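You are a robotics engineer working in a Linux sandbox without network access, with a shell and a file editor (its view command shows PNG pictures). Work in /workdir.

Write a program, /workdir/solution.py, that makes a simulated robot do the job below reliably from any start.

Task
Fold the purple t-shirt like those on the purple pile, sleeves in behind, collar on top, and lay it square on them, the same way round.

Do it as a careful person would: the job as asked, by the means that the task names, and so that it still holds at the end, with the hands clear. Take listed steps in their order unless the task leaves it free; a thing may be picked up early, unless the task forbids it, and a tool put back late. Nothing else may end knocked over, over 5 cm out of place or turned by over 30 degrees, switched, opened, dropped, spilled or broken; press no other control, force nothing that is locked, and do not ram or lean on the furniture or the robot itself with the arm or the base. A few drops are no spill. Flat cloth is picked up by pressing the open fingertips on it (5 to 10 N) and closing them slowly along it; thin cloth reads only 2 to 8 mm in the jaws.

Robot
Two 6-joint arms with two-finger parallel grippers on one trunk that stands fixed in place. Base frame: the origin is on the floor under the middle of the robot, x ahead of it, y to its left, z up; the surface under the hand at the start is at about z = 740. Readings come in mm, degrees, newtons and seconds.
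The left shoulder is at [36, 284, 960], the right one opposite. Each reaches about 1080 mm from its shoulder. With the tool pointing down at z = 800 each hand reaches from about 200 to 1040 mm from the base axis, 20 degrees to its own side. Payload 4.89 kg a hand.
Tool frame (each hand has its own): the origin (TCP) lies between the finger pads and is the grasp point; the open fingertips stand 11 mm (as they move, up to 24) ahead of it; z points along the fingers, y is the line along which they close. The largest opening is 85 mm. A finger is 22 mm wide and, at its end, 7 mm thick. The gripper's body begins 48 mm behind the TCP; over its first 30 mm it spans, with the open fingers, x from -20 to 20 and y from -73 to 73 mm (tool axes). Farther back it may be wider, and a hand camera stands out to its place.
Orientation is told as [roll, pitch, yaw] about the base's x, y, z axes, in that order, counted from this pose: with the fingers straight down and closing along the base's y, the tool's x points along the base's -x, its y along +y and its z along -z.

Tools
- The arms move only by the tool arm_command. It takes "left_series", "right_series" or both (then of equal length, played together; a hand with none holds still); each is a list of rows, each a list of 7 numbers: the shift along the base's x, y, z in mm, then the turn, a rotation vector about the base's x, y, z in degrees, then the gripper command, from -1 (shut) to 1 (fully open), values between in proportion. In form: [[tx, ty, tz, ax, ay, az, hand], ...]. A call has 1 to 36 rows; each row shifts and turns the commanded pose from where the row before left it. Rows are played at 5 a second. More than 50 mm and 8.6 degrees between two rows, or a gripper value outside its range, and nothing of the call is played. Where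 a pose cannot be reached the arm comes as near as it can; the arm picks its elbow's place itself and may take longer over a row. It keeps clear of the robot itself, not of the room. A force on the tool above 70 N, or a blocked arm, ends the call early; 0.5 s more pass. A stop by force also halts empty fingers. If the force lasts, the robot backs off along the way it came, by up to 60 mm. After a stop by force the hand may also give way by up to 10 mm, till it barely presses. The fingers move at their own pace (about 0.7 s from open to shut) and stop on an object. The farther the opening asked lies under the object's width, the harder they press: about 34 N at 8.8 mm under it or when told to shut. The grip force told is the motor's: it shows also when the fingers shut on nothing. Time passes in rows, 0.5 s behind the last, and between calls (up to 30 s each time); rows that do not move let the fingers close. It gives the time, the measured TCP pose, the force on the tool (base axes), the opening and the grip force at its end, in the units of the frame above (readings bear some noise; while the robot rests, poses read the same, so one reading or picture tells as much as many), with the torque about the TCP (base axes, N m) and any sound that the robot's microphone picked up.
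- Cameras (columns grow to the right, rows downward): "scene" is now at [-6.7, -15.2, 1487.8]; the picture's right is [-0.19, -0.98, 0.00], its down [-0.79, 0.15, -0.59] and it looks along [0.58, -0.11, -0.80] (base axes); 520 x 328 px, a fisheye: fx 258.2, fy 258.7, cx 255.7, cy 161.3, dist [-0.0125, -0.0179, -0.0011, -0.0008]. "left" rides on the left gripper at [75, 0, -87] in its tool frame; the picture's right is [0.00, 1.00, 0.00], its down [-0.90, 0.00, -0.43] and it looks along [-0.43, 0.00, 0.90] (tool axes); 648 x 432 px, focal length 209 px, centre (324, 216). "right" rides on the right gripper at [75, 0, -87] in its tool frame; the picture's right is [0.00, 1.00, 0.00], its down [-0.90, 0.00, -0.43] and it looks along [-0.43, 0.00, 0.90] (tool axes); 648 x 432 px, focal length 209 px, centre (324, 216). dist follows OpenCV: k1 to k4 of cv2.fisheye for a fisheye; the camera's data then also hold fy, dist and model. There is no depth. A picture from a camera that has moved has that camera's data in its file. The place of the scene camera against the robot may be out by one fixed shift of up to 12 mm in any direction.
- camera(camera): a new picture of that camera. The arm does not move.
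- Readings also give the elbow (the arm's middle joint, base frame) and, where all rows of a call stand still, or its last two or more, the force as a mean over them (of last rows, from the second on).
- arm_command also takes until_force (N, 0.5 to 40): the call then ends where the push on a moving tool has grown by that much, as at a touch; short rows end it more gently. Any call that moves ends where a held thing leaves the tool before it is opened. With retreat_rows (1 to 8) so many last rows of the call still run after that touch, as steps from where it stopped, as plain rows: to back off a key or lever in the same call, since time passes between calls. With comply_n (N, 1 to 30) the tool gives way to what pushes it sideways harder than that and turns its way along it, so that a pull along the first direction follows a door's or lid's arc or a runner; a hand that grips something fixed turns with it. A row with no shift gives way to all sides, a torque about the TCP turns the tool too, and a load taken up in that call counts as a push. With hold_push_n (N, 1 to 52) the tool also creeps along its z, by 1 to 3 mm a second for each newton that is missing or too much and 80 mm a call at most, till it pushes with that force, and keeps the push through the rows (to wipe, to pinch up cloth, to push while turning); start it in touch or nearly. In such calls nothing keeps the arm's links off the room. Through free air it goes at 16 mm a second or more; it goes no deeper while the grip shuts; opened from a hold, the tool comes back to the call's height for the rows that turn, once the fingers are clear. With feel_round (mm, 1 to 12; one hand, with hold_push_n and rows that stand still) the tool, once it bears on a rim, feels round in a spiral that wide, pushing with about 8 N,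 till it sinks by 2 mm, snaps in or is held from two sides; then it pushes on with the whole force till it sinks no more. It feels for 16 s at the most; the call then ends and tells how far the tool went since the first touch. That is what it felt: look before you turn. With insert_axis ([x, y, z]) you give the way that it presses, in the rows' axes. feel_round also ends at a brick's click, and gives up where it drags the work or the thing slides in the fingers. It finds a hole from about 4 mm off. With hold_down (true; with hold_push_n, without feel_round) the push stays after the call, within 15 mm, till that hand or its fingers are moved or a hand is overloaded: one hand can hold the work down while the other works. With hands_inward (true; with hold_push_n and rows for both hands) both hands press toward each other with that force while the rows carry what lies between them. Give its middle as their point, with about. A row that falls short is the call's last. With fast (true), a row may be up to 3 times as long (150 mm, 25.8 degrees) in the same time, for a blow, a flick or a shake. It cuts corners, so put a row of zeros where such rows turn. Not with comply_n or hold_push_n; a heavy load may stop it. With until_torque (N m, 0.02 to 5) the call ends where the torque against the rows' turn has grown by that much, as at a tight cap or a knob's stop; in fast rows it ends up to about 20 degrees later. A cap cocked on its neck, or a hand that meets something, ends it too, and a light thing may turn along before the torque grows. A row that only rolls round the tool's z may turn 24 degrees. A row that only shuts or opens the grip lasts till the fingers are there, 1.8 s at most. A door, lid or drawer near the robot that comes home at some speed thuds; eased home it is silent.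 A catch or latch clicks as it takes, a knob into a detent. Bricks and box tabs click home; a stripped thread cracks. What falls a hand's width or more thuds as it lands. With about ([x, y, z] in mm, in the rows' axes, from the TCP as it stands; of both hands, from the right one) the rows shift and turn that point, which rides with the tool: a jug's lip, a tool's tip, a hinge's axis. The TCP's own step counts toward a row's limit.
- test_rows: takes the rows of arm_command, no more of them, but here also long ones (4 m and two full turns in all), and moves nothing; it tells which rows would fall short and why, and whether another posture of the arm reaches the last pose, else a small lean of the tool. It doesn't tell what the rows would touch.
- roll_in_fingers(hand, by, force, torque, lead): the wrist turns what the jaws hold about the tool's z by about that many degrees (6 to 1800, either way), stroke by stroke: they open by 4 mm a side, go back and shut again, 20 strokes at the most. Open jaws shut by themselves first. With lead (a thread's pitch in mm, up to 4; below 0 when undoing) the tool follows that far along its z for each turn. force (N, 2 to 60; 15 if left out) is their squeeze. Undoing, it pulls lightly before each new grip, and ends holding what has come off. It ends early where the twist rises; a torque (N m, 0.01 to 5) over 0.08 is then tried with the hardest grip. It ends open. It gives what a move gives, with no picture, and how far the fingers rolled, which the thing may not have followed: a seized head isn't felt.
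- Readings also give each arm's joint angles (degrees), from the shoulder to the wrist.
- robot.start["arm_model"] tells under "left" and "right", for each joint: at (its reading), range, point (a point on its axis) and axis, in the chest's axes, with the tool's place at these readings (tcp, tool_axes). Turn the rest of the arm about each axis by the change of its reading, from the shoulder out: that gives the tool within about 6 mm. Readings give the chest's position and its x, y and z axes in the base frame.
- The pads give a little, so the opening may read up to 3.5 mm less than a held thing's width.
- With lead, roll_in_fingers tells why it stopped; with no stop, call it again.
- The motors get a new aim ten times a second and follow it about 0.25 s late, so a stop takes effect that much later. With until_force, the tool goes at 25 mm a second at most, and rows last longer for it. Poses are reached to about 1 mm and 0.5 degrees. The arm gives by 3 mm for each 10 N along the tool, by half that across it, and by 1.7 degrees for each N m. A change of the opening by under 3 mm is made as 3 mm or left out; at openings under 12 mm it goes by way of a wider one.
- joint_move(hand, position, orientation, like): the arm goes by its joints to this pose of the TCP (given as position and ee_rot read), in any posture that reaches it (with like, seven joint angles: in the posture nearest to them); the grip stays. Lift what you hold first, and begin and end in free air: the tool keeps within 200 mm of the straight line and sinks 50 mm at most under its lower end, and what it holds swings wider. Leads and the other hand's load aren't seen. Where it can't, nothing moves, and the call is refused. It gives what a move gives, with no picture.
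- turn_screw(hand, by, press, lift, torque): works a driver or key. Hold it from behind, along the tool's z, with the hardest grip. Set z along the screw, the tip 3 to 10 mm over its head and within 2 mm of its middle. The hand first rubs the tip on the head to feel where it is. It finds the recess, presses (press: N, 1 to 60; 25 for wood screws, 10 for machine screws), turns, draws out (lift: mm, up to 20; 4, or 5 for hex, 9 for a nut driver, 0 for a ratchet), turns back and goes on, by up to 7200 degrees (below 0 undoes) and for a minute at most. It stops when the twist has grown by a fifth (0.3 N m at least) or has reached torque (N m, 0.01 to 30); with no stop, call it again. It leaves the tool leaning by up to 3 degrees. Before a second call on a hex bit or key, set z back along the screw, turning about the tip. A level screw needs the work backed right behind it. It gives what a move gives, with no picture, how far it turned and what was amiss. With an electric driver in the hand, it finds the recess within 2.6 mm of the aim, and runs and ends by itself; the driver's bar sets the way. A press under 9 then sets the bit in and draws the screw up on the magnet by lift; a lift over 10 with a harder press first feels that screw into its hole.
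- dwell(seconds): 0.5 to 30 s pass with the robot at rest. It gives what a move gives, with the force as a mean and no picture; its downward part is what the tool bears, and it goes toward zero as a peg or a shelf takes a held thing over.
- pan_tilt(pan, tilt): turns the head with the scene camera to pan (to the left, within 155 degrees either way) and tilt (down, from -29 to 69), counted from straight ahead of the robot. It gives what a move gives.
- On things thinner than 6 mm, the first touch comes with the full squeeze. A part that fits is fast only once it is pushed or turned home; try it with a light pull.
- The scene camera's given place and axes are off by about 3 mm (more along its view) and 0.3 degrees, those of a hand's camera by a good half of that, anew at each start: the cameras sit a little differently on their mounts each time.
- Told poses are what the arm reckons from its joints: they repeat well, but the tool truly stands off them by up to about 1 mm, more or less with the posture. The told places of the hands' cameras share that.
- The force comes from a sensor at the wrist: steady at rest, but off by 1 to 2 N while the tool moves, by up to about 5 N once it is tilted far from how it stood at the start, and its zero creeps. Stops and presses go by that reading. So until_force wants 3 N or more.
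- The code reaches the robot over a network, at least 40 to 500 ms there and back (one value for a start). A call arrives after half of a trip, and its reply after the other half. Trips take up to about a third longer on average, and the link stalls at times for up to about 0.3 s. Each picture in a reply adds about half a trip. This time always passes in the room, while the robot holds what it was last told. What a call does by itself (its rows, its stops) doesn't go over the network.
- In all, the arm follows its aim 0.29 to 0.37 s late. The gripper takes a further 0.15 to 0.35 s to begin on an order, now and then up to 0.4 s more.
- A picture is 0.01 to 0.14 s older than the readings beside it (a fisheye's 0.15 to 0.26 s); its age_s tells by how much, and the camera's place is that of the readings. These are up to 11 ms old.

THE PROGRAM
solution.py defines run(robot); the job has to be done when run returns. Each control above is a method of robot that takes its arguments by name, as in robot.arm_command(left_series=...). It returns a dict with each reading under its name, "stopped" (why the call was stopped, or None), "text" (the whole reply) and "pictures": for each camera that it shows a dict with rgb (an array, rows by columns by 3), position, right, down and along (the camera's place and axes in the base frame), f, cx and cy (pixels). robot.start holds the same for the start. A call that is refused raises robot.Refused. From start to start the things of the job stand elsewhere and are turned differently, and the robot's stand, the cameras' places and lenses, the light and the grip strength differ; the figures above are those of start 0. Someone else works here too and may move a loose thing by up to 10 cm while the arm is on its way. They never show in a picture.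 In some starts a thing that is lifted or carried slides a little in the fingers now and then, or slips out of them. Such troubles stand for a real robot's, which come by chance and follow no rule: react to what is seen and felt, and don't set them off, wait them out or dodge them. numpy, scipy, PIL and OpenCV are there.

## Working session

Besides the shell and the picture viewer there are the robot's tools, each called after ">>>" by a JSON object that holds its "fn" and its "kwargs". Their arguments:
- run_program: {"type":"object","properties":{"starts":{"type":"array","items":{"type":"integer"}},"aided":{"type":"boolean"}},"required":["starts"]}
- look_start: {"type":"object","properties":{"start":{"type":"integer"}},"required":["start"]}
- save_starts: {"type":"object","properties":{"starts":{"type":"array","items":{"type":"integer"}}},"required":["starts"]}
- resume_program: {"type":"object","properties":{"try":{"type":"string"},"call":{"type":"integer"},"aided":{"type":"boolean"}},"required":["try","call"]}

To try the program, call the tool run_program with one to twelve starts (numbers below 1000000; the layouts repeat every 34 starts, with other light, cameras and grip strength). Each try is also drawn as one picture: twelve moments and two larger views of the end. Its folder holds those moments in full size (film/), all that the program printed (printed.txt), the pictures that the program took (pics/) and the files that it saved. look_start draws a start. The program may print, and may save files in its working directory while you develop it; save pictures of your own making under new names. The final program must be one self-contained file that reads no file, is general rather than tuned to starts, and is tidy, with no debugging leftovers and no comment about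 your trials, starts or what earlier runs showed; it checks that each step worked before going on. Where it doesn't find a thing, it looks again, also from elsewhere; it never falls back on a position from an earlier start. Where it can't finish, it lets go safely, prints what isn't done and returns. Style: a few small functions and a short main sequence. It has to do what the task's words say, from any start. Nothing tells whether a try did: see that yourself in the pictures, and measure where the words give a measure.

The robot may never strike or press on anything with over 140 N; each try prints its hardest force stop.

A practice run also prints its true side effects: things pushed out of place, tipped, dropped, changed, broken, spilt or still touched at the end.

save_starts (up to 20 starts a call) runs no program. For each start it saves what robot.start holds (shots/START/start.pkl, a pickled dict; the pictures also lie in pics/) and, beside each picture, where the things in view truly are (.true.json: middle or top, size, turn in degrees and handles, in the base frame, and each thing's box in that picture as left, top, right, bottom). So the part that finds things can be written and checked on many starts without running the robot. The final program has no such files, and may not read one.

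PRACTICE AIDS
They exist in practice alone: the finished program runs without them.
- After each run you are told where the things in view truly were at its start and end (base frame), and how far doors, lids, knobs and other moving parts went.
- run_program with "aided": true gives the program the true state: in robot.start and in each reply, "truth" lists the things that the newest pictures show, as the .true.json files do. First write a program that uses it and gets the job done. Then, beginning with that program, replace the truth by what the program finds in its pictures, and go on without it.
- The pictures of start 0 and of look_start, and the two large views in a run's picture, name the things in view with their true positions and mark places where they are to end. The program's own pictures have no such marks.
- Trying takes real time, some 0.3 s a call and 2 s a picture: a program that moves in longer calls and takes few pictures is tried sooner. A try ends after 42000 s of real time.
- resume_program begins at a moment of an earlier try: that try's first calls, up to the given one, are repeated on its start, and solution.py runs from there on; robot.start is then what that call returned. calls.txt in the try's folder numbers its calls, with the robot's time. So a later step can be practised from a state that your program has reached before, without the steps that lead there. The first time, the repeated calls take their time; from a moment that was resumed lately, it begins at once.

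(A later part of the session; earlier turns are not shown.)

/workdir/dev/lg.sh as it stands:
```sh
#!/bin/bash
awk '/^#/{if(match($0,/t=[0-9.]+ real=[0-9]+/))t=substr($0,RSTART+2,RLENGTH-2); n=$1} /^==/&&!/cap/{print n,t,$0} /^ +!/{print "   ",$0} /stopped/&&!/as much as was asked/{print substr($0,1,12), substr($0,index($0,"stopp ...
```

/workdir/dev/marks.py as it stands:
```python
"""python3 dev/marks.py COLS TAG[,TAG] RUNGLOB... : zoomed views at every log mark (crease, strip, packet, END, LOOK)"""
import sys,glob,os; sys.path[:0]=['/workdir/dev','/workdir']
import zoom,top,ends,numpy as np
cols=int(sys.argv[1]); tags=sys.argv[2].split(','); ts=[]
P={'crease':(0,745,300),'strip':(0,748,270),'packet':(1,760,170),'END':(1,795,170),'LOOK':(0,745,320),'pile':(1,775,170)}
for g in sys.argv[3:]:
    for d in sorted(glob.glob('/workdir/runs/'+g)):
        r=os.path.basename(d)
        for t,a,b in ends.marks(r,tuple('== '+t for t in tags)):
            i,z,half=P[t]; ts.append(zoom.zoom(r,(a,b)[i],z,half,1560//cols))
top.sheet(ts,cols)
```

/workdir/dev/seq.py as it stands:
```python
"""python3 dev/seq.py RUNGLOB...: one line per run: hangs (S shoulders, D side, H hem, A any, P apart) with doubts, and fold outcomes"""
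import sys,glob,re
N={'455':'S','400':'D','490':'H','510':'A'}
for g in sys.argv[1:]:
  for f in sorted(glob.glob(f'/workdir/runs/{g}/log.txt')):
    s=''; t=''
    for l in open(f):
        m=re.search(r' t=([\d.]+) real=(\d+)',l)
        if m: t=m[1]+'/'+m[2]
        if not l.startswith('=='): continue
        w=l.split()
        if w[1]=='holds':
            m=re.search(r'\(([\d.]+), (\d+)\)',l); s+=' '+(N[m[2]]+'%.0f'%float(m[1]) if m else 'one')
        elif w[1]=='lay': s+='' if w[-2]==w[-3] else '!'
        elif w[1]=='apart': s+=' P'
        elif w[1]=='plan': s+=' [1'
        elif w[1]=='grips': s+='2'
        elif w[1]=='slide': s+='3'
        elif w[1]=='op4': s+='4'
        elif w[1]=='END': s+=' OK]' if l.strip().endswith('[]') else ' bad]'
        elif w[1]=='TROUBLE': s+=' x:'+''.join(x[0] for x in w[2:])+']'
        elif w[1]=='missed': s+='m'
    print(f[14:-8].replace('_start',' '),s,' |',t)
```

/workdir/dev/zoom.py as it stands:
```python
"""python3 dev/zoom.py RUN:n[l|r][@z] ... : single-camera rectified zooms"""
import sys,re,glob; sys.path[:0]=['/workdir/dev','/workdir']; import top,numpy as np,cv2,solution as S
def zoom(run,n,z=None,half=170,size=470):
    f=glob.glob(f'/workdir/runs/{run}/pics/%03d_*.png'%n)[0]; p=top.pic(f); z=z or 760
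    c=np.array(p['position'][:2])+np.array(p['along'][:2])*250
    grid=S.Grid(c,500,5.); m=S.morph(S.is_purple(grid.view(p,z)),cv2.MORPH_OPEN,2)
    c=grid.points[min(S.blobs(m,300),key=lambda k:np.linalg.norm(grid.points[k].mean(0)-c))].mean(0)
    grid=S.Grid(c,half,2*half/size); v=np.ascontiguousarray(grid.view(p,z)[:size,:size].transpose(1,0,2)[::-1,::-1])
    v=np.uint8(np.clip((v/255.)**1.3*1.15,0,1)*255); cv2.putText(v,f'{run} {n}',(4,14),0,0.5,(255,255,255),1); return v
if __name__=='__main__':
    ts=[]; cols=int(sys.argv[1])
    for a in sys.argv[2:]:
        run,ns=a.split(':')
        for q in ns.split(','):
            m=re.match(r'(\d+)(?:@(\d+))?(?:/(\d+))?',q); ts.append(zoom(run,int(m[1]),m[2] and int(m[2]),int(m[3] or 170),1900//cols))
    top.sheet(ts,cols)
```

>>> {"fn": "run_program", "kwargs": {"starts": [240,241,242,243,244,245,246,247,248,249], "aided": true}}

```text
start 240: the program ran to its end; ended at 361 s after 158 calls; force stops 0; side effects: none; picture: runs/022_start240/film.png
truly, at the start (base frame, mm): purple t-shirt middle [455.0, 121.0, 766.0], its own corners (two of the hem, then the upper outer ends) [[360.0, 154.0, 742.0], [494.0, 56.0, 742.0], [509.0, 80.0, 756.0], [421.0, 192.0, 741.0]], the middle of its top edge [571.0, 74.0, 748.0], 20% lying open; folded purple t-shirt middle [473.0, -192.0, 771.0], turned -86.0 degrees; folded purple t-shirt middle [484.0, -185.0, 750.0], turned -88.0 degrees
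truly, at the end (base frame, mm): purple t-shirt middle [652.0, 193.0, 749.0], its own corners (two of the hem, then the upper outer ends) [[459.0, 378.0, 742.0], [399.0, 139.0, 752.0], [681.0, 41.0, 747.0], [709.0, 368.0, 741.0]], the middle of its top edge [829.0, 154.0, 747.0], 69% lying open
Not done: the shirt could not be folded

start 241: the program ran to its end; ended at 372 s after 137 calls; force stops 1, the hardest at 96 N; side effects: none; picture: runs/022_start241/film.png
truly, at the start (base frame, mm): purple t-shirt middle [719.0, -363.0, 766.0], its own corners (two of the hem, then the upper outer ends) [[628.0, -319.0, 742.0], [751.0, -431.0, 742.0], [768.0, -410.0, 756.0], [694.0, -289.0, 741.0]], the middle of its top edge [829.0, -423.0, 748.0], 20% lying open; folded purple t-shirt middle [725.0, -674.0, 771.0], turned -88.0 degrees; folded purple t-shirt middle [733.0, -669.0, 750.0], turned -91.0 degrees
truly, at the end (base frame, mm): purple t-shirt middle [685.0, -641.0, 793.0], its own corners (two of the hem, then the upper outer ends) [[785.0, -610.0, 784.0], [754.0, -765.0, 772.0], [696.0, -622.0, 788.0], [718.0, -689.0, 791.0]], the middle of its top edge [799.0, -652.0, 787.0], 28% lying open

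start 242: the program ran to its end; ended at 394 s after 166 calls; force stops 0; side effects: none; picture: runs/022_start242/film.png
truly, at the start (base frame, mm): purple t-shirt middle [476.0, 45.0, 766.0], its own corners (two of the hem, then the upper outer ends) [[382.0, 81.0, 742.0], [513.0, -21.0, 742.0], [529.0, 2.0, 756.0], [444.0, 116.0, 741.0]], the middle of its top edge [590.0, -6.0, 748.0], 20% lying open; folded purple t-shirt middle [482.0, -256.0, 771.0], turned -71.0 degrees; folded purple t-shirt middle [491.0, -243.0, 750.0], turned -74.0 degrees
truly, at the end (base frame, mm): purple t-shirt middle [476.0, -261.0, 795.0], its own corners (two of the hem, then the upper outer ends) [[540.0, -161.0, 785.0], [588.0, -284.0, 786.0], [488.0, -225.0, 794.0], [502.0, -287.0, 787.0]], the middle of its top edge [579.0, -228.0, 783.0], 29% lying open

start 243: the program ran to its end; ended at 360 s after 145 calls; force stops 0; side effects: none; picture: runs/022_start243/film.png
truly, at the start (base frame, mm): purple t-shirt middle [498.0, 50.0, 766.0], its own corners (two of the hem, then the upper outer ends) [[411.0, 100.0, 742.0], [525.0, -21.0, 742.0], [544.0, -1.0, 756.0], [478.0, 125.0, 741.0]], the middle of its top edge [603.0, -18.0, 748.0], 20% lying open; folded purple t-shirt middle [550.0, -241.0, 771.0], turned -91.0 degrees; folded purple t-shirt middle [559.0, -239.0, 750.0], turned -94.0 degrees
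truly, at the end (base frame, mm): purple t-shirt middle [540.0, -243.0, 796.0], its own corners (two of the hem, then the upper outer ends) [[627.0, -208.0, 794.0], [627.0, -329.0, 783.0], [553.0, -215.0, 791.0], [571.0, -287.0, 799.0]], the middle of its top edge [612.0, -261.0, 783.0], 24% lying open

start 244: the program ran to its end; ended at 292 s after 108 calls; force stops 0; side effects: none; picture: runs/022_start244/film.png
truly, at the start (base frame, mm): purple t-shirt middle [797.0, 40.0, 766.0], its own corners (two of the hem, then the upper outer ends) [[806.0, 140.0, 742.0], [744.0, -14.0, 742.0], [770.0, -23.0, 756.0], [857.0, 90.0, 741.0]], the middle of its top edge [780.0, -84.0, 748.0], 20% lying open; folded purple t-shirt middle [610.0, -174.0, 771.0], turned -138.0 degrees; folded purple t-shirt middle [617.0, -180.0, 750.0], turned -141.0 degrees
truly, at the end (base frame, mm): purple t-shirt middle [612.0, -161.0, 794.0], its own corners (two of the hem, then the upper outer ends) [[696.0, -210.0, 786.0], [599.0, -297.0, 776.0], [633.0, -147.0, 787.0], [600.0, -228.0, 794.0]], the middle of its top edge [676.0, -251.0, 783.0], 28% lying open

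start 245: the program ran to its end; ended at 317 s after 142 calls; force stops 0; side effects: none; picture: runs/022_start245/film.png
truly, at the start (base frame, mm): purple t-shirt middle [630.0, 44.0, 766.0], its own corners (two of the hem, then the upper outer ends) [[568.0, 122.0, 742.0], [629.0, -32.0, 742.0], [654.0, -20.0, 756.0], [640.0, 121.0, 741.0]], the middle of its top edge [703.0, -58.0, 748.0], 20% lying open; folded purple t-shirt middle [681.0, -274.0, 771.0], turned -93.0 degrees; folded purple t-shirt middle [690.0, -274.0, 750.0], turned -96.0 degrees
truly, at the end (base frame, mm): purple t-shirt middle [843.0, 52.0, 754.0], its own corners (two of the hem, then the upper outer ends) [[910.0, 15.0, 746.0], [773.0, -67.0, 743.0], [838.0, 65.0, 745.0], [831.0, 43.0, 759.0]], the middle of its top edge [861.0, 6.0, 742.0], 27% lying open
Not done: the shirt could not be folded

start 246: the program ran to its end; ended at 311 s after 136 calls; force stops 0; side effects: none; picture: runs/022_start246/film.png
truly, at the start (base frame, mm): purple t-shirt middle [492.0, 39.0, 766.0], its own corners (two of the hem, then the upper outer ends) [[402.0, 85.0, 742.0], [522.0, -30.0, 742.0], [540.0, -9.0, 756.0], [468.0, 114.0, 741.0]], the middle of its top edge [600.0, -23.0, 748.0], 20% lying open; folded purple t-shirt middle [490.0, -215.0, 771.0], turned -81.0 degrees; folded purple t-shirt middle [501.0, -203.0, 750.0], turned -83.0 degrees
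truly, at the end (base frame, mm): purple t-shirt middle [491.0, -216.0, 795.0], its own corners (two of the hem, then the upper outer ends) [[570.0, -168.0, 787.0], [598.0, -294.0, 791.0], [515.0, -199.0, 787.0], [525.0, -242.0, 791.0]], the middle of its top edge [614.0, -216.0, 781.0], 29% lying open

start 247: the program ran to its end; ended at 298 s after 128 calls; force stops 0; side effects: none; picture: runs/022_start247/film.png
truly, at the start (base frame, mm): purple t-shirt middle [464.0, 122.0, 766.0], its own corners (two of the hem, then the upper outer ends) [[369.0, 157.0, 742.0], [502.0, 57.0, 742.0], [517.0, 80.0, 756.0], [431.0, 194.0, 741.0]], the middle of its top edge [579.0, 74.0, 748.0], 20% lying open; folded purple t-shirt middle [548.0, -153.0, 771.0], turned -75.0 degrees; folded purple t-shirt middle [558.0, -140.0, 750.0], turned -77.0 degrees
truly, at the end (base frame, mm): purple t-shirt middle [743.0, 193.0, 755.0], its own corners (two of the hem, then the upper outer ends) [[819.0, 184.0, 746.0], [772.0, 81.0, 741.0], [758.0, 204.0, 752.0], [732.0, 161.0, 762.0]], the middle of its top edge [798.0, 158.0, 742.0], 26% lying open
Not done: the shirt could not be folded

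start 248: the program ran to its end; ended at 294 s after 120 calls; force stops 0; side effects: none; picture: runs/022_start248/film.png
truly, at the start (base frame, mm): purple t-shirt middle [480.0, 88.0, 766.0], its own corners (two of the hem, then the upper outer ends) [[419.0, 168.0, 742.0], [477.0, 12.0, 742.0], [502.0, 24.0, 756.0], [491.0, 165.0, 741.0]], the middle of its top edge [551.0, -15.0, 748.0], 20% lying open; folded purple t-shirt middle [448.0, -210.0, 771.0], turned -74.0 degrees; folded purple t-shirt middle [458.0, -197.0, 750.0], turned -76.0 degrees
truly, at the end (base frame, mm): purple t-shirt middle [443.0, -211.0, 794.0], its own corners (two of the hem, then the upper outer ends) [[535.0, -135.0, 783.0], [567.0, -287.0, 786.0], [450.0, -186.0, 786.0], [476.0, -268.0, 796.0]], the middle of its top edge [551.0, -189.0, 783.0], 28% lying open

start 249: the program ran to its end; ended at 360 s after 154 calls; force stops 0; side effects: none; picture: runs/022_start249/film.png
truly, at the start (base frame, mm): purple t-shirt middle [553.0, 52.0, 766.0], its own corners (two of the hem, then the upper outer ends) [[459.0, 88.0, 742.0], [590.0, -14.0, 742.0], [606.0, 9.0, 756.0], [521.0, 123.0, 741.0]], the middle of its top edge [667.0, 1.0, 748.0], 20% lying open; folded purple t-shirt middle [498.0, -263.0, 771.0], turned -79.0 degrees; folded purple t-shirt middle [509.0, -251.0, 750.0], turned -82.0 degrees
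truly, at the end (base frame, mm): purple t-shirt middle [492.0, -264.0, 796.0], its own corners (two of the hem, then the upper outer ends) [[539.0, -193.0, 783.0], [594.0, -341.0, 783.0], [488.0, -269.0, 793.0], [527.0, -305.0, 792.0]], the middle of its top edge [607.0, -258.0, 788.0], 26% lying open
```

```bash
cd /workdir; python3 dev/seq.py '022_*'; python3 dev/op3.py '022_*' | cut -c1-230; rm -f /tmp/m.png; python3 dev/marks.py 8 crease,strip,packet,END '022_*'
```

```text
022 240  A9 H8 x:tcsoahws] A8 x:thwsotwttc] S3 [1 x:tosdnlf] D5 D5 [123 x:tsinfs] P  | 360.6/5104
022 241  A9 H5 [12 x:tsanfs] A9 [1234 OK]  | 371.4/4507
022 242  A8 H7 D9 [1234 OK] P [1234 OK]  | 393.8/5441
022 243  A8 H5 S4 [12 x:tsanfs] A9 D5 [1234 OK]  | 359.5/5017
022 244  A8 H7 D9 [1234 OK]  | 291.8/3811
022 245  A9 H5 D5 [1234 OK] P P  | 317.2/5041
022 246  A8 S4 [1 x:tosdnlf] D5 D5 S4 [1234 OK]  | 311.3/4560
022 247  A8 H4 [1234 OK] P P P  | 297.5/5169
022 248  A8 H4 S5 H3 D4 [1234 OK]  | 293.6/4644
022 249  A8 H6 S4 [1 x:tcsoahws] D4 D4 D4 D5 [1234 OK]  | 360.0/5119
022 240 L464 neck 463, -2 grips 441,-83 429, 85 reads 4.0 7.2 r sl150| pk 230x215 neck 117,  1 z 2 grips  84, 84  69,-80 lean -25  -6 hem 108  94 top 41 moon [-54. 24.] turn -9 out 8 c 0.069
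022 241 L461 neck 461,  2 grips 433,-80 426, 81 reads 7.0 4.8 r sl225| pk 231x215 neck 112,  2 z 2 grips  69, 85  60,-72 lean  -8 -25 hem  95  80 top 33 moon [-45. 12.] turn -4 out 14 c 0.006
022 242 L467 neck 462,  2 grips 434,-87 432, 83 reads 4.4 6.3 r sl150| pk 224x220 neck 117, -6 z 5 grips  78, 84  70,-81 lean -25 -13 hem 108 109 top 47 moon [-46. 15.] turn -4 out 12 c 0.054
022 242 L446 neck 446, -2 grips 414,-86 409, 88 reads 5.2 4.1 l sl0  | pk 222x224 neck 110, -3 z 4 grips  61, 83  60,-87 lean -25 -25 hem 113 106 top 49 moon [-48. -7.] turn 1 out 12 c 0.09
022 243 L465 neck 463,  8 grips 441,-78 435, 77 reads 4.8 4.5 r sl150| pk 241x203 neck 119, -7 z 2 grips  66, 82  58,-70 lean -25  -2 hem  89 101 top 41 moon [-47. -6.] turn -5 out 11 c 0.021
022 244 L466 neck 464,  8 grips 444,-86 428, 82 reads 6.5 6.5 r sl150| pk 228x214 neck 114, -9 z 5 grips  81, 86  66,-80 lean   0 -25 hem  97 102 top 36 moon [-51. 11.] turn -6 out 9 c 0.0
022 245 L463 neck 463,  1 grips 431,-84 431, 81 reads 5.2 5.2 r sl150| pk 230x223 neck 112, -2 z 4 grips  65, 86  65,-74 lean -25   9 hem  94  94 top 35 moon [-50. 7.] turn -4 out 10 c 0.011
022 246 L464 neck 461,  4 grips 435,-82 425, 80 reads 3.2 6.5 r sl0  | pk 228x215 neck 116,-17 z 2 grips  76, 78  64,-79 lean -23 -18 hem  95 100 top 43 moon [-45. 18.] turn 0 out 11 c 0.016
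022 247 L455 neck 455,  6 grips 421,-80 425, 81 reads 5.1 4.5 r sl150| pk 224x212 neck 114, -9 z 2 grips  59, 77  59,-79 lean -25   1 hem  93  98 top 44 moon [-56. 7.] turn -7 out 7 c 0.041
022 248 L457 neck 456,  9 grips 432,-81 419, 81 reads 4.5 6.4 r sl150| pk 217x214 neck 113, -5 z13 grips  83, 83  60,-76 lean -24  -2 hem 115 111 top 50 moon [-65. 17.] turn 19 out 7 c 0.038
022 249 L452 neck 453,  6 grips 425,-77 417, 81 reads 4.4 6.7 r sl150| pk 213x207 neck 117, -9 z 2 grips  71, 75  52,-77 lean -25 -12 hem 101  96 top 46 moon [-60. 23.] turn -9 out 12 c 0.026
```

View /tmp/m.png

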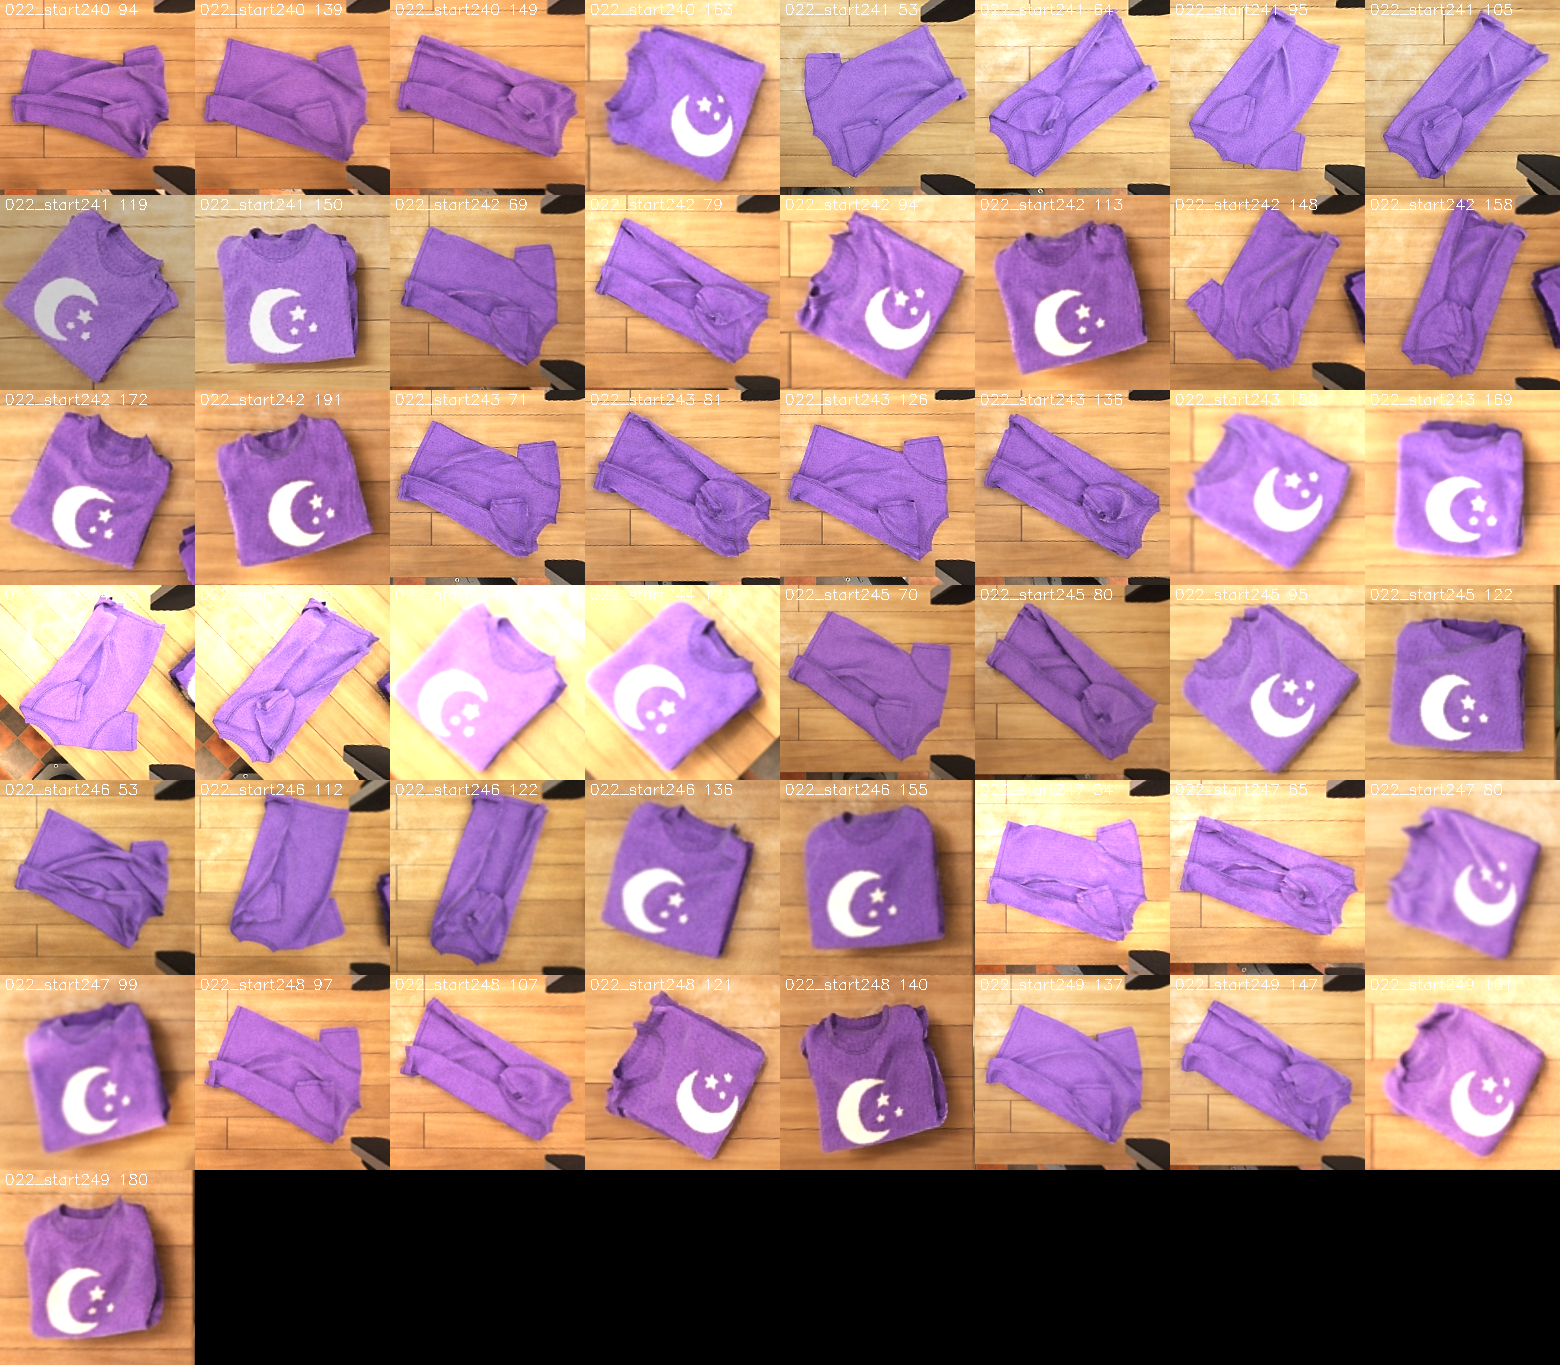

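```bash
cd /workdir; cat dev/onpile.py; rm -f /tmp/m.png; python3 dev/onpile.py '022_*'; for r in 241 240; do echo "--- $r"; dev/lg.sh 022_start$r 190 | grep -v " side -\?1 \["; done
```

```text
"""bare pile and final views in the TRUE pile frame, truth box drawn: python3 dev/onpile.py RUNGLOB..."""
import sys,glob,os,re; sys.path[:0]=['/workdir/dev','/workdir']
import top,ends,numpy as np,cv2,solution as S
def view(f,box,z,size=390,half=165):
    p=top.pic(f); t=np.linspace(half,-half,size); own=np.stack(np.meshgrid(t,t,indexing='ij'),-1)
    P=np.dstack([box.place(own),np.full((size,size),z)]).astype(np.float32); v=cv2.remap(p['rgb'],S.project(p,P),None,cv2.INTER_CUBIC)
    q=lambda a,b:(int((half-b)*size/2/half),int((half-a)*size/2/half))
    cv2.rectangle(v,q(122,107.5),q(-122,-107.5),(0,255,0),1); return v
def piles(r):
    P=None; out=[]
    for l in open(f'/workdir/runs/{r}/log.txt'):
        if l.startswith('     P') and '[(' in l: P=eval(l[7:])
        m=re.match(r'== pile.*array\(\[\s*([-\d.]+)\s*,\s*([-\d.]+)\s*\]\), heading=([-\d.]+)',l)
        if m: seen=S.Box(np.array([float(m[1]),float(m[2])]),float(m[3]))
        if l.startswith('== END'): out.append(S.Box(np.array(P[0][0][:2]),P[0][1]) if P and np.linalg.norm(seen.centre-P[0][0][:2])<20 else seen)
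    return out
if __name__=='__main__':
  ts=[]
  for g in sys.argv[1:]:
    for d in sorted(glob.glob('/workdir/runs/'+g)):
        r=os.path.basename(d); M=ends.marks(r,('== pile','== END')); B=iter(piles(r))
        for i,(t,a,b) in enumerate(M):
            if t!='END': continue
            box=next(B); F=lambda n:glob.glob(f'{d}/pics/%03d_*.png'%n)[0]
            row=[view(F(M[i-1][2]),box,777),view(F(a),box,792),view(F(b),box,792)]
            cv2.putText(row[0],r,(4,14),0,0.5,(255,255,255),1); ts+=row
  top.sheet(ts,3 if len(ts)<13 else 6)
--- 241
#10 20.6/30 LOOK area 34775.0 print 1237.5 support 267 Box(([1095.2, -344.9]), 162.28)
#10 20.6/30 holds [(8.7, 510)]
#15 51.9/515 print pixels 750
#15 51.9/515 lay 0.5 Box(([958.2, 1.6]), 180) -1 -1 285.84
#22 64.2/852 LOOK area 112762.5 print 4556.25 support 466 Box(([630. , 144.6]), -31.05)
#22 64.2/852 holds [(5.0, 490), (8.4, 400), (10.2, 400), (10.9, 510), (11.6, 510)]
#27 79.0/1073 print pixels 3
#27 79.0/1073 lay 1.6 Box(([ 680., -371.]), 75) 1 1 234.13
#34 96.3/1317 LOOK area 129531.25 print 3781.25 support 601 Box(([ 636.8, -420.4]), 84.69)
#34 96.3/1317 plan 4.97 Box(([ 830.8, -272.3]), 130) -1 ['left', 'right']
#36 107.8/1491 op1 reads [3.7, 4.4]
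#43 121.9/1762 crease -0.02 113 bent 3.2
#43 121.9/1762 second: nape [450. 111.] 0.96 seam 238 hem -17 tip [ 343. -266.] creases 0.02
#43 121.9/1762 grips ('left', 'right') [ 327. -152. 5. -15.] [338. 120. 5. -4.]
#52 146.9/2222 strip Box(([ 703.5, -118.6]), 128.85, length=456.40, width=217.58) out 17.0 off [225.8 -2.9] widths [246. 222. 216. 220. 218.]
#52 146.9/2222 TROUBLE the sides are not folded straight
 ! left hand out of reach, approached as far as the arm can: row 1 (row 1: joint 3 at its end (1 is at the shoulder); short by 5.0 mm and 0.0 degrees)
#59 153.0/2231 LOOK area 101875.0 print 0.0 support 477 Box(([603. , 94.8]), 309.75)
#59 153.0/2231 holds [(9.1, 510), (9.6, 510)]
#64 171.1/2663 print pixels 558
#64 171.1/2663 lay 0.3 Box(([958.2, 1.6]), 180) -1 -1 417.88
#71 185.2/2892 LOOK area 153068.75 print 5175.0 support 1009 Box(([ 837.2, -209.6]), 85.63)
#71 185.2/2892 plan 2.47 Box(([ 956.5, -198.4]), 140) 1 ['left', 'right']
#73 193.4/2954 op1 reads [2.2, 3.7]
#80 207.8/3133 crease 0.02 -119 bent 0.5
#80 207.8/3133 second: nape [457. 99.] 0.89 seam 223 hem -17 tip [355. 256.] creases 0.00
#80 207.8/3133 grips ('left', 'right') [348. 144. 5. 14.] [ 353. -118. 5. 5.]
#89 229.3/3332 strip Box(([799.3, -48.3]), 140.39, length=461.09, width=202.39) out 18.0 off [229.5 1. ] widths [226. 201. 204. 203. 206.]
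#91 240.1/3454 slide 225 held {'left': array([429.1, -77.9]), 'right': array([421.3, 78.9])} op3 reads {'left': 7.0, 'right': 4.8} op2 side right
#94 243.9/3521 hem [-1. 13.] 205 2
#101 252.7/3634 faults: moon [-45. 12.] turn -4 out 14 creases 0.00
#101 252.7/3634 packet Box(([724.4, -10.2]), 319.26, length=230.82, width=214.53) []
#103 arm_co stopped in row 26 (right hand): the force on the tool passed its limit at 96 N (the readings are from after the stop); t
#106 270.3/3649 pushed Box(([ 728.7, -683.8]), -0.28, length=213.08, width=198.31)
#111 288.7/3667 pushed Box(([ 694. , -397.9]), 3.91, length=214.08, width=196.22)
#113 298.4/3682 pile Box(([ 693.4, -397.8]), 3.75, length=214.22, width=196.18)
#113 298.4/3682 corners {'left': array([102.4, 82. ]), 'right': array([ 96.9, -82. ])}
#115 308.2/3812 op4 reads [10.4, 8.9]
#127 333.7/4380 faults: moon [-39. 10.] turn -3 out 14 creases 0.00
#127 333.7/4380 END []
#130 339.6/4387 side view [ 0 0 34 35 35 33 34 34 34 34 34 32 32 34 34 31 30 29 28 28 28 29 31 26 24] 35.0
#136 360.9/4493 pushed Box(([ 689.1, -641.2]), 352.63, length=234.78, width=233.67)
--- 240
#10 18.6/33 LOOK area 34156.25 print 781.25 support 281 Box(([824., 172.]), 167.19)
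#10 18.6/33 holds [(8.6, 510), (9.8, 510)]
#15 38.4/660 print pixels 687
#15 38.4/660 lay 0.2 Box(([767., 103.]), 150) -1 -1 288.64
#22 52.7/1063 LOOK area 115187.5 print 4675.0 support 443 Box(([539.2, 391.2]), 300.22)
#22 52.7/1063 holds [(7.6, 490), (9.9, 400), (10.3, 400), (13.4, 510), (13.5, 510)]
#27 69.8/1422 print pixels 5
#27 69.8/1422 lay 1.7 Box(([542., 478.]), -75) 1 1 207.34
 ! right hand out of reach, approached as far as the arm can: row 22 (row 22: the arm would meet the other arm; short by 36.0 mm and 0.0 degrees)
#28 76.3/1574 TROUBLE the cloth slipped, or a hand was stopped
TROUBLE t stopped
#36 84.4/1707 LOOK area 53881.25 print 1281.25 support 340 Box(([ 870.4, -100.1]), 140.02)
#36 84.4/1707 holds [(8.2, 510), (10.5, 510), (10.8, 510), (20.0, 510)]
#41 100.5/2066 print pixels 8
#41 100.5/2066 lay 1.7 Box(([292., 378.]), -15) 1 1 411.14
 ! right hand out of reach, approached as far as the arm can: row 3 (row 3: the arm would meet the other arm; short by 7.0 mm and 0.0 degrees)
 ! left hand out of reach, approached as far as the arm can: row 1 (row 1: the arm would meet the other arm; short by 15.0 mm and 3.0 degrees)
 ! right hand out of reach, approached as far as the arm can: row 1 (row 1: the arm would meet the other arm; short by 19.0 mm and 5.0 degrees)
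#48 112.8/2396 LOOK area 51575.0 print 4662.5 support 168 Box(([157.7, 536.5]), -40.45)
 ! left hand out of reach, approached as far as the arm can: row 1 (row 1: the arm would meet the other arm; short by 9.0 mm and 4.0 degrees)
#49 115.3/2402 TROUBLE the hands were stopped on their way to the cloth
TROUBLE t stopped on their way to the cloth
 ! left hand out of reach, approached as far as the arm can: row 1 (row 1: the arm would meet the other arm; short by 32.0 mm and 0.0 degrees)
 ! right hand out of reach, approached as far as the arm can: row 1 (row 1: the arm would meet the other arm; short by 23.0 mm and 0.0 degrees)
#56 121.7/2408 LOOK area 91200.0 print 4287.5 support 591 Box(([131. , 577.2]), -42.49)
#56 121.7/2408 holds [(3.3, 455), (10.7, 510), (13.8, 400), (13.8, 510), (13.9, 510)]
#61 141.3/2779 print pixels 504
#61 141.3/2779 lay 1.8 Box(([817., 153.]), 165) -1 -1 230.09
#68 158.4/2942 LOOK area 145525.0 print 4525.0 support 765 Box(([406.3, 301.1]), 341.86)
#68 158.4/2942 plan 1.72 Box(([542., 503.]), 250) 1 ['right', 'left']
#70 171.3/3053 op1 reads [2.4, 3.6]
#77 187.9/3183 crease 0.00 -111 bent 5.7
#77 187.9/3183 second: nape [426. 108.] 0.91 seam 208 hem -6 tip [371. 226.] creases 0.25
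#77 187.9/3183 TROUBLE the open side does not lie flat
#84 194.1/3190 LOOK area 111518.75 print 0.0 support 599 Box(([479.4, 521. ]), 255.84)
#84 194.1/3190 holds [(5.4, 400), (6.3, 490), (7.9, 455), (9.1, 510), (9.7, 510)]
#89 210.7/3340 print pixels 3
#89 210.7/3340 lay 0.0 Box(([392., 353.]), -15) 1 1 418.81
#96 222.9/3438 LOOK area 135312.5 print 2956.25 support 846 Box(([562.4, 524.8]), 246.56)
#96 222.9/3438 holds [(5.3, 400), (8.9, 455), (9.4, 510), (17.4, 510), (17.7, 400)]
#101 239.4/3602 print pixels 477
#101 239.4/3602 lay 0.0 Box(([767., 253.]), 165) -1 -1 437.65
#108 252.2/3736 LOOK area 152737.5 print 4912.5 support 909 Box(([676.5, 473.6]), 262.26)
#108 252.2/3736 plan 1.72 Box(([542., 503.]), 250) 1 ['right', 'left']
#110 263.1/3873 op1 reads [3.1, 4.8]
#117 276.9/4056 crease 0.01 -119 bent 2.1
#117 276.9/4056 second: nape [459. 89.] 0.87 seam 247 hem -1 tip [356. 253.] creases 0.07
#117 276.9/4056 grips ('right', 'left') [353. 131. 21. 38.] [ 357. -106. 21. -19.]
#126 298.0/4404 strip Box(([450.8, 294.9]), 249.84, length=463.60, width=201.24) out 14.0 off [228.5 2.6] widths [215. 207. 200. 201. 204.]
#128 306.3/4507 slide 150 held {'left': array([435.9, -82. ]), 'right': array([424.2, 82.8])} op3 reads {'left': 4.0, 'right': 7.2} op2 side right
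#131 309.6/4584 hem [ 7. 17.] 211 -2
#138 318.7/4714 faults: moon [-54. 24.] turn -9 out 8 creases 0.06
#138 318.7/4714 packet Box(([458.9, 266.3]), 429.00, length=230.31, width=214.75) ['its collar is out of place']
#138 318.7/4714 TROUBLE the shirt is not folded square
#145 324.8/4722 LOOK area 49962.5 print 4200.0 support 193 Box(([367. , -66.5]), 88.43)
#147 335.2/4932 apart reads [5.2, 6.5]
#150 342.3/5028 print pixels 585
#150 342.3/5028 lay 1.6 Box(([817., 153.]), 165) -1 -1 170.73
#157 355.6/5099 LOOK area 124562.5 print 4181.25 support 548 Box(([426.6, 277. ]), -13.18)
```

View /tmp/m.png

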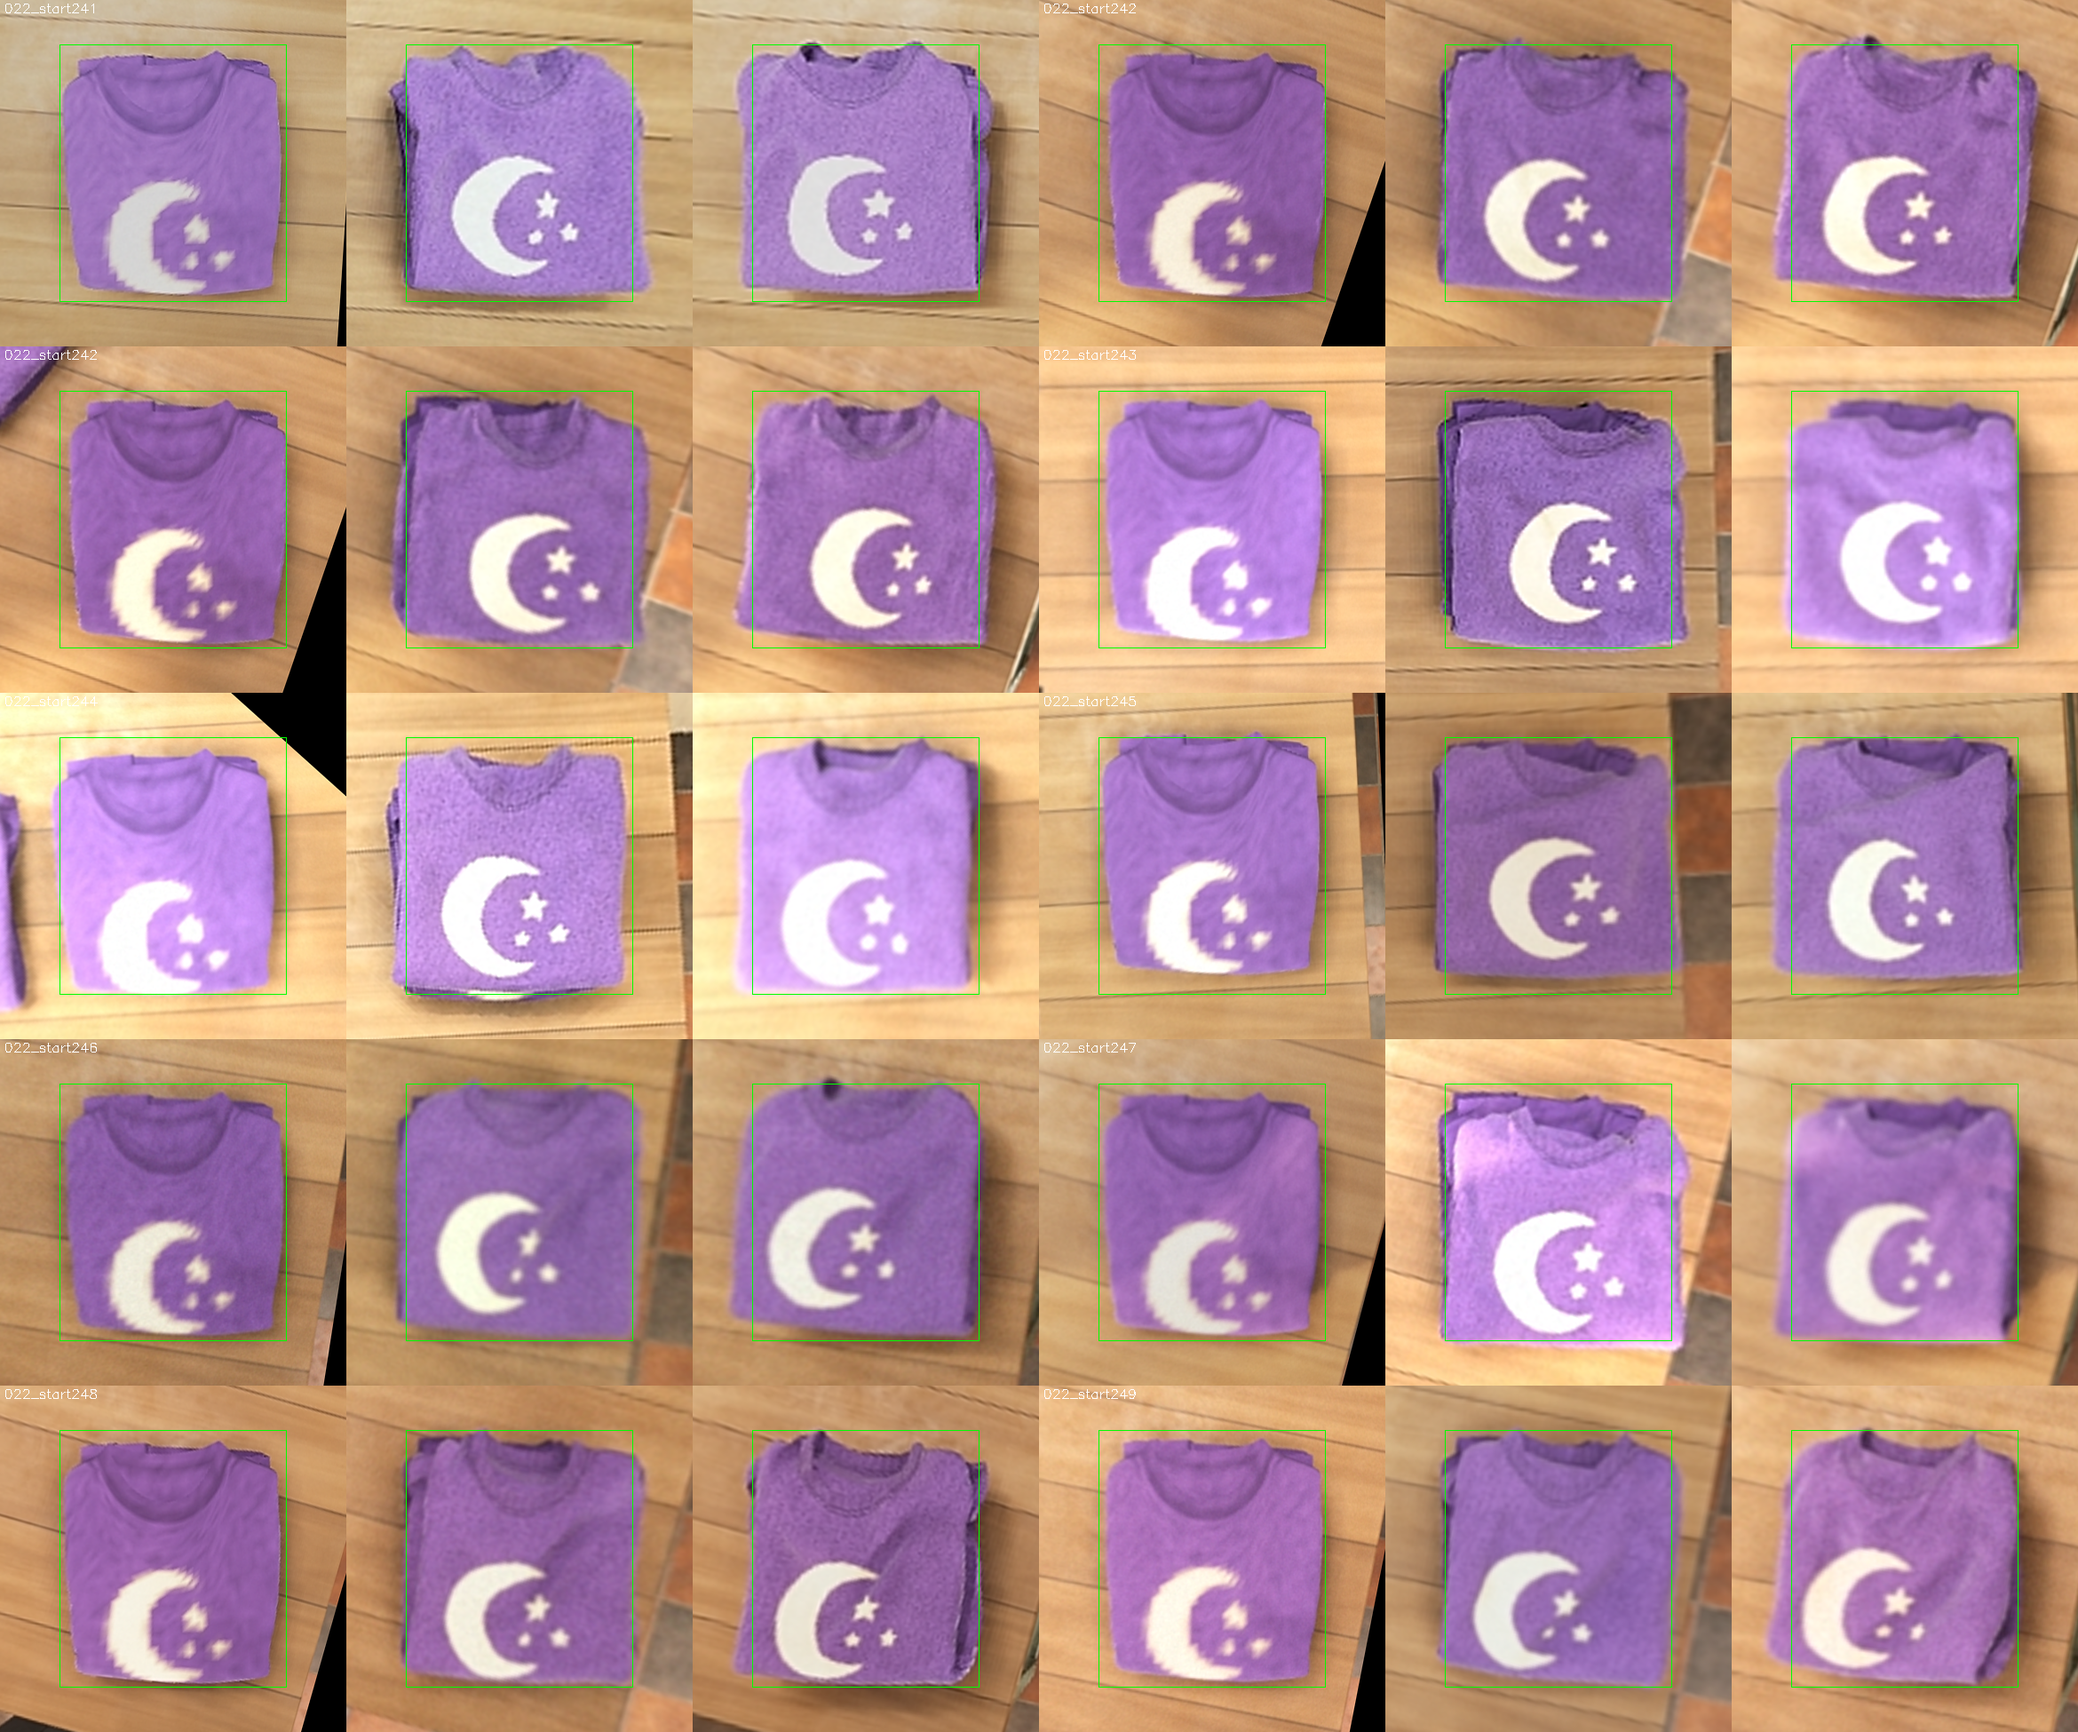

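```bash
cd /workdir; grep -E "^#(9[0-9]|10[0-9]|11[0-3]|13[0-9]) |^     P" runs/022_start241/log.txt | cut -c1-175 | uniq | tail -52; echo; grep -A1 "^#127" runs/022_start241/log.txt | tail -1;  grep "^     T" runs/022_start246/log.txt | tail -1
```

```text
     P [([725.0, -674.0, 771.0], 2.0), ([733.0, -669.0, 750.0], -1.0)]
#90 arm_co  t=233.6 real=3341 l(694 146 775|4 0 -160|F 0 -1 0|o 44.4) r(594 14 775|-4 0 80|F -0 0 0|o 48.5) 
#91 arm_co  t=240.1 real=3454 l(694 144 767|4 0 -160|F 0 -1 8|o 7.0) r(595 14 766|-4 -0 80|F 2 2 10|o 4.8) 
#92 arm_co  t=243.9 real=3521 l(680 152 872|0 -0 -160|F -0 0 0|o 4.4) r(579 30 872|1 0 80|F 1 0 0|o 4.4) 
#93 camera left
#94 camera right
#95 arm_co  t=246.8 real=3575 l(834 6 783|-9 -0 -159|F -2 0 2|o 4.4) r(730 -110 780|22 -13 78|F 0 0 1|o 4.4) 
#96 arm_co  t=248.2 real=3604 l(834 6 782|-9 -0 -159|F -0 0 1|o 24.4) r(730 -110 780|22 -13 78|F -0 -0 1|o 24.4) 
#97 arm_co  t=250.1 real=3631 l(835 4 897|-0 0 -159|F -0 -0 0|o 24.4) r(734 -114 894|-0 -0 80|F 0 -0 0|o 24.4) 
#98 arm_co  t=252.7 real=3634 l(710 144 1193|0 0 -90|F 0 0 0|o 84.7) r(710 -117 1192|0 0 90|F 1 -0 -0|o 85.1) 
#99 camera left
#100 camera right
#101 camera scene
#102 arm_co  t=257.1 real=3639 l(439 449 1181|-0 -0 -0|F 0 0 0|o 84.7) r(710 -117 1192|0 0 90|F 0 -0 0|o 85.1) 
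#103 arm_co  t=263.2 real=3643 l(440 449 1181|0 0 -0|F -0 0 0|o 84.7) r(705 -773 790|-0 0 -90|F -1 0 2|o 85.1) stopped in row 26 (right hand): the force on the tool passed its
#104 arm_co  t=264.8 real=3646 l(440 448 1181|0 0 -0|F 1 -0 0|o 84.7) r(705 -798 930|-0 0 -90|F 1 0 0|o 85.1) 
#105 arm_co  t=270.3 real=3649 l(440 449 1181|0 0 -0|F 0 -0 1|o 84.7) r(701 -589 1012|-0 0 90|F 0 -0 -0|o 85.1) 
#106 camera right
#107 arm_co  t=276.9 real=3655 l(440 449 1181|0 0 -0|F 0 -0 1|o 84.7) r(731 -837 756|0 0 -89|F 0 -0 0|o 85.1) 
#108 arm_co  t=281.6 real=3662 l(440 449 1181|0 0 -0|F 0 -0 0|o 84.7) r(696 -512 754|0 -0 -89|F -0 -1 -0|o 85.1) 
#109 arm_co  t=283.2 real=3663 l(440 448 1181|0 0 -0|F -0 0 0|o 84.7) r(696 -537 894|0 0 -89|F 0 -0 -0|o 85.1) 
#110 arm_co  t=288.7 real=3667 l(440 449 1181|0 0 -0|F 0 0 0|o 84.7) r(696 -369 1010|-0 0 90|F 0 -1 0|o 85.1) 
#111 camera right
#112 arm_co  t=298.4 real=3682 l(440 448 1181|0 0 -0|F -1 0 0|o 84.7) r(694 -368 1013|-0 0 90|F -0 -0 -0|o 85.1) 
#113 camera right
#130 arm_co  t=339.6 real=4387 l(566 -231 1064|-1 -65 -52|F -2 -3 2|o 85.1) r(694 -528 1192|-0 0 90|F 1 -0 0|o 84.7) 
#131 arm_co  t=343.4 real=4390 l(440 449 1182|-0 -0 -0|F 1 0 0|o 85.1) r(694 -528 1192|-0 0 90|F 0 0 0|o 84.7) 
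#132 arm_co  t=349.6 real=4394 l(440 449 1182|0 -0 -0|F 0 0 0|o 85.1) r(691 -236 758|-0 -25 -89|F 1 -0 1|o 84.7) 
#133 arm_co  t=353.8 real=4480 l(440 449 1182|0 -0 -0|F 0 0 0|o 85.1) r(698 -526 762|0 -25 -89|F 0 6 10|o 87.0) 
#134 arm_co  t=355.4 real=4490 l(440 449 1182|0 -0 -0|F 0 -0 1|o 85.1) r(698 -503 898|0 -25 -89|F 1 -0 -0|o 84.7) 
#135 arm_co  t=360.9 real=4493 l(440 449 1182|0 -0 -0|F 0 -0 1|o 85.1) r(700 -620 1012|0 0 90|F 0 0 -0|o 84.7) 
#136 camera right
#137 arm_co  t=371.4 real=4507 l(440 450 1182|0 -0 -0|F 0 0 1|o 85.1) r(440 -449 1181|0 -0 0|F 0 -0 0|o 84.7) 

== faults: moon [-39.  10.] turn -3 out 14 creases 0.009
     T 570 -168 787 | 598 -294 791 | 515 -199 787 | 525 -242 791 N 614 -216 781 {'centre': [491.0, -216.0, 795.0], 'corners': [[375.0, -115.0, 796.0], [392.0, -329.0, 791.0], [613.0, -297.0, 805.0], [582.0, -108.0, 791.0]], 'top_z': 817.0, 'lies_open': 0.29}
```

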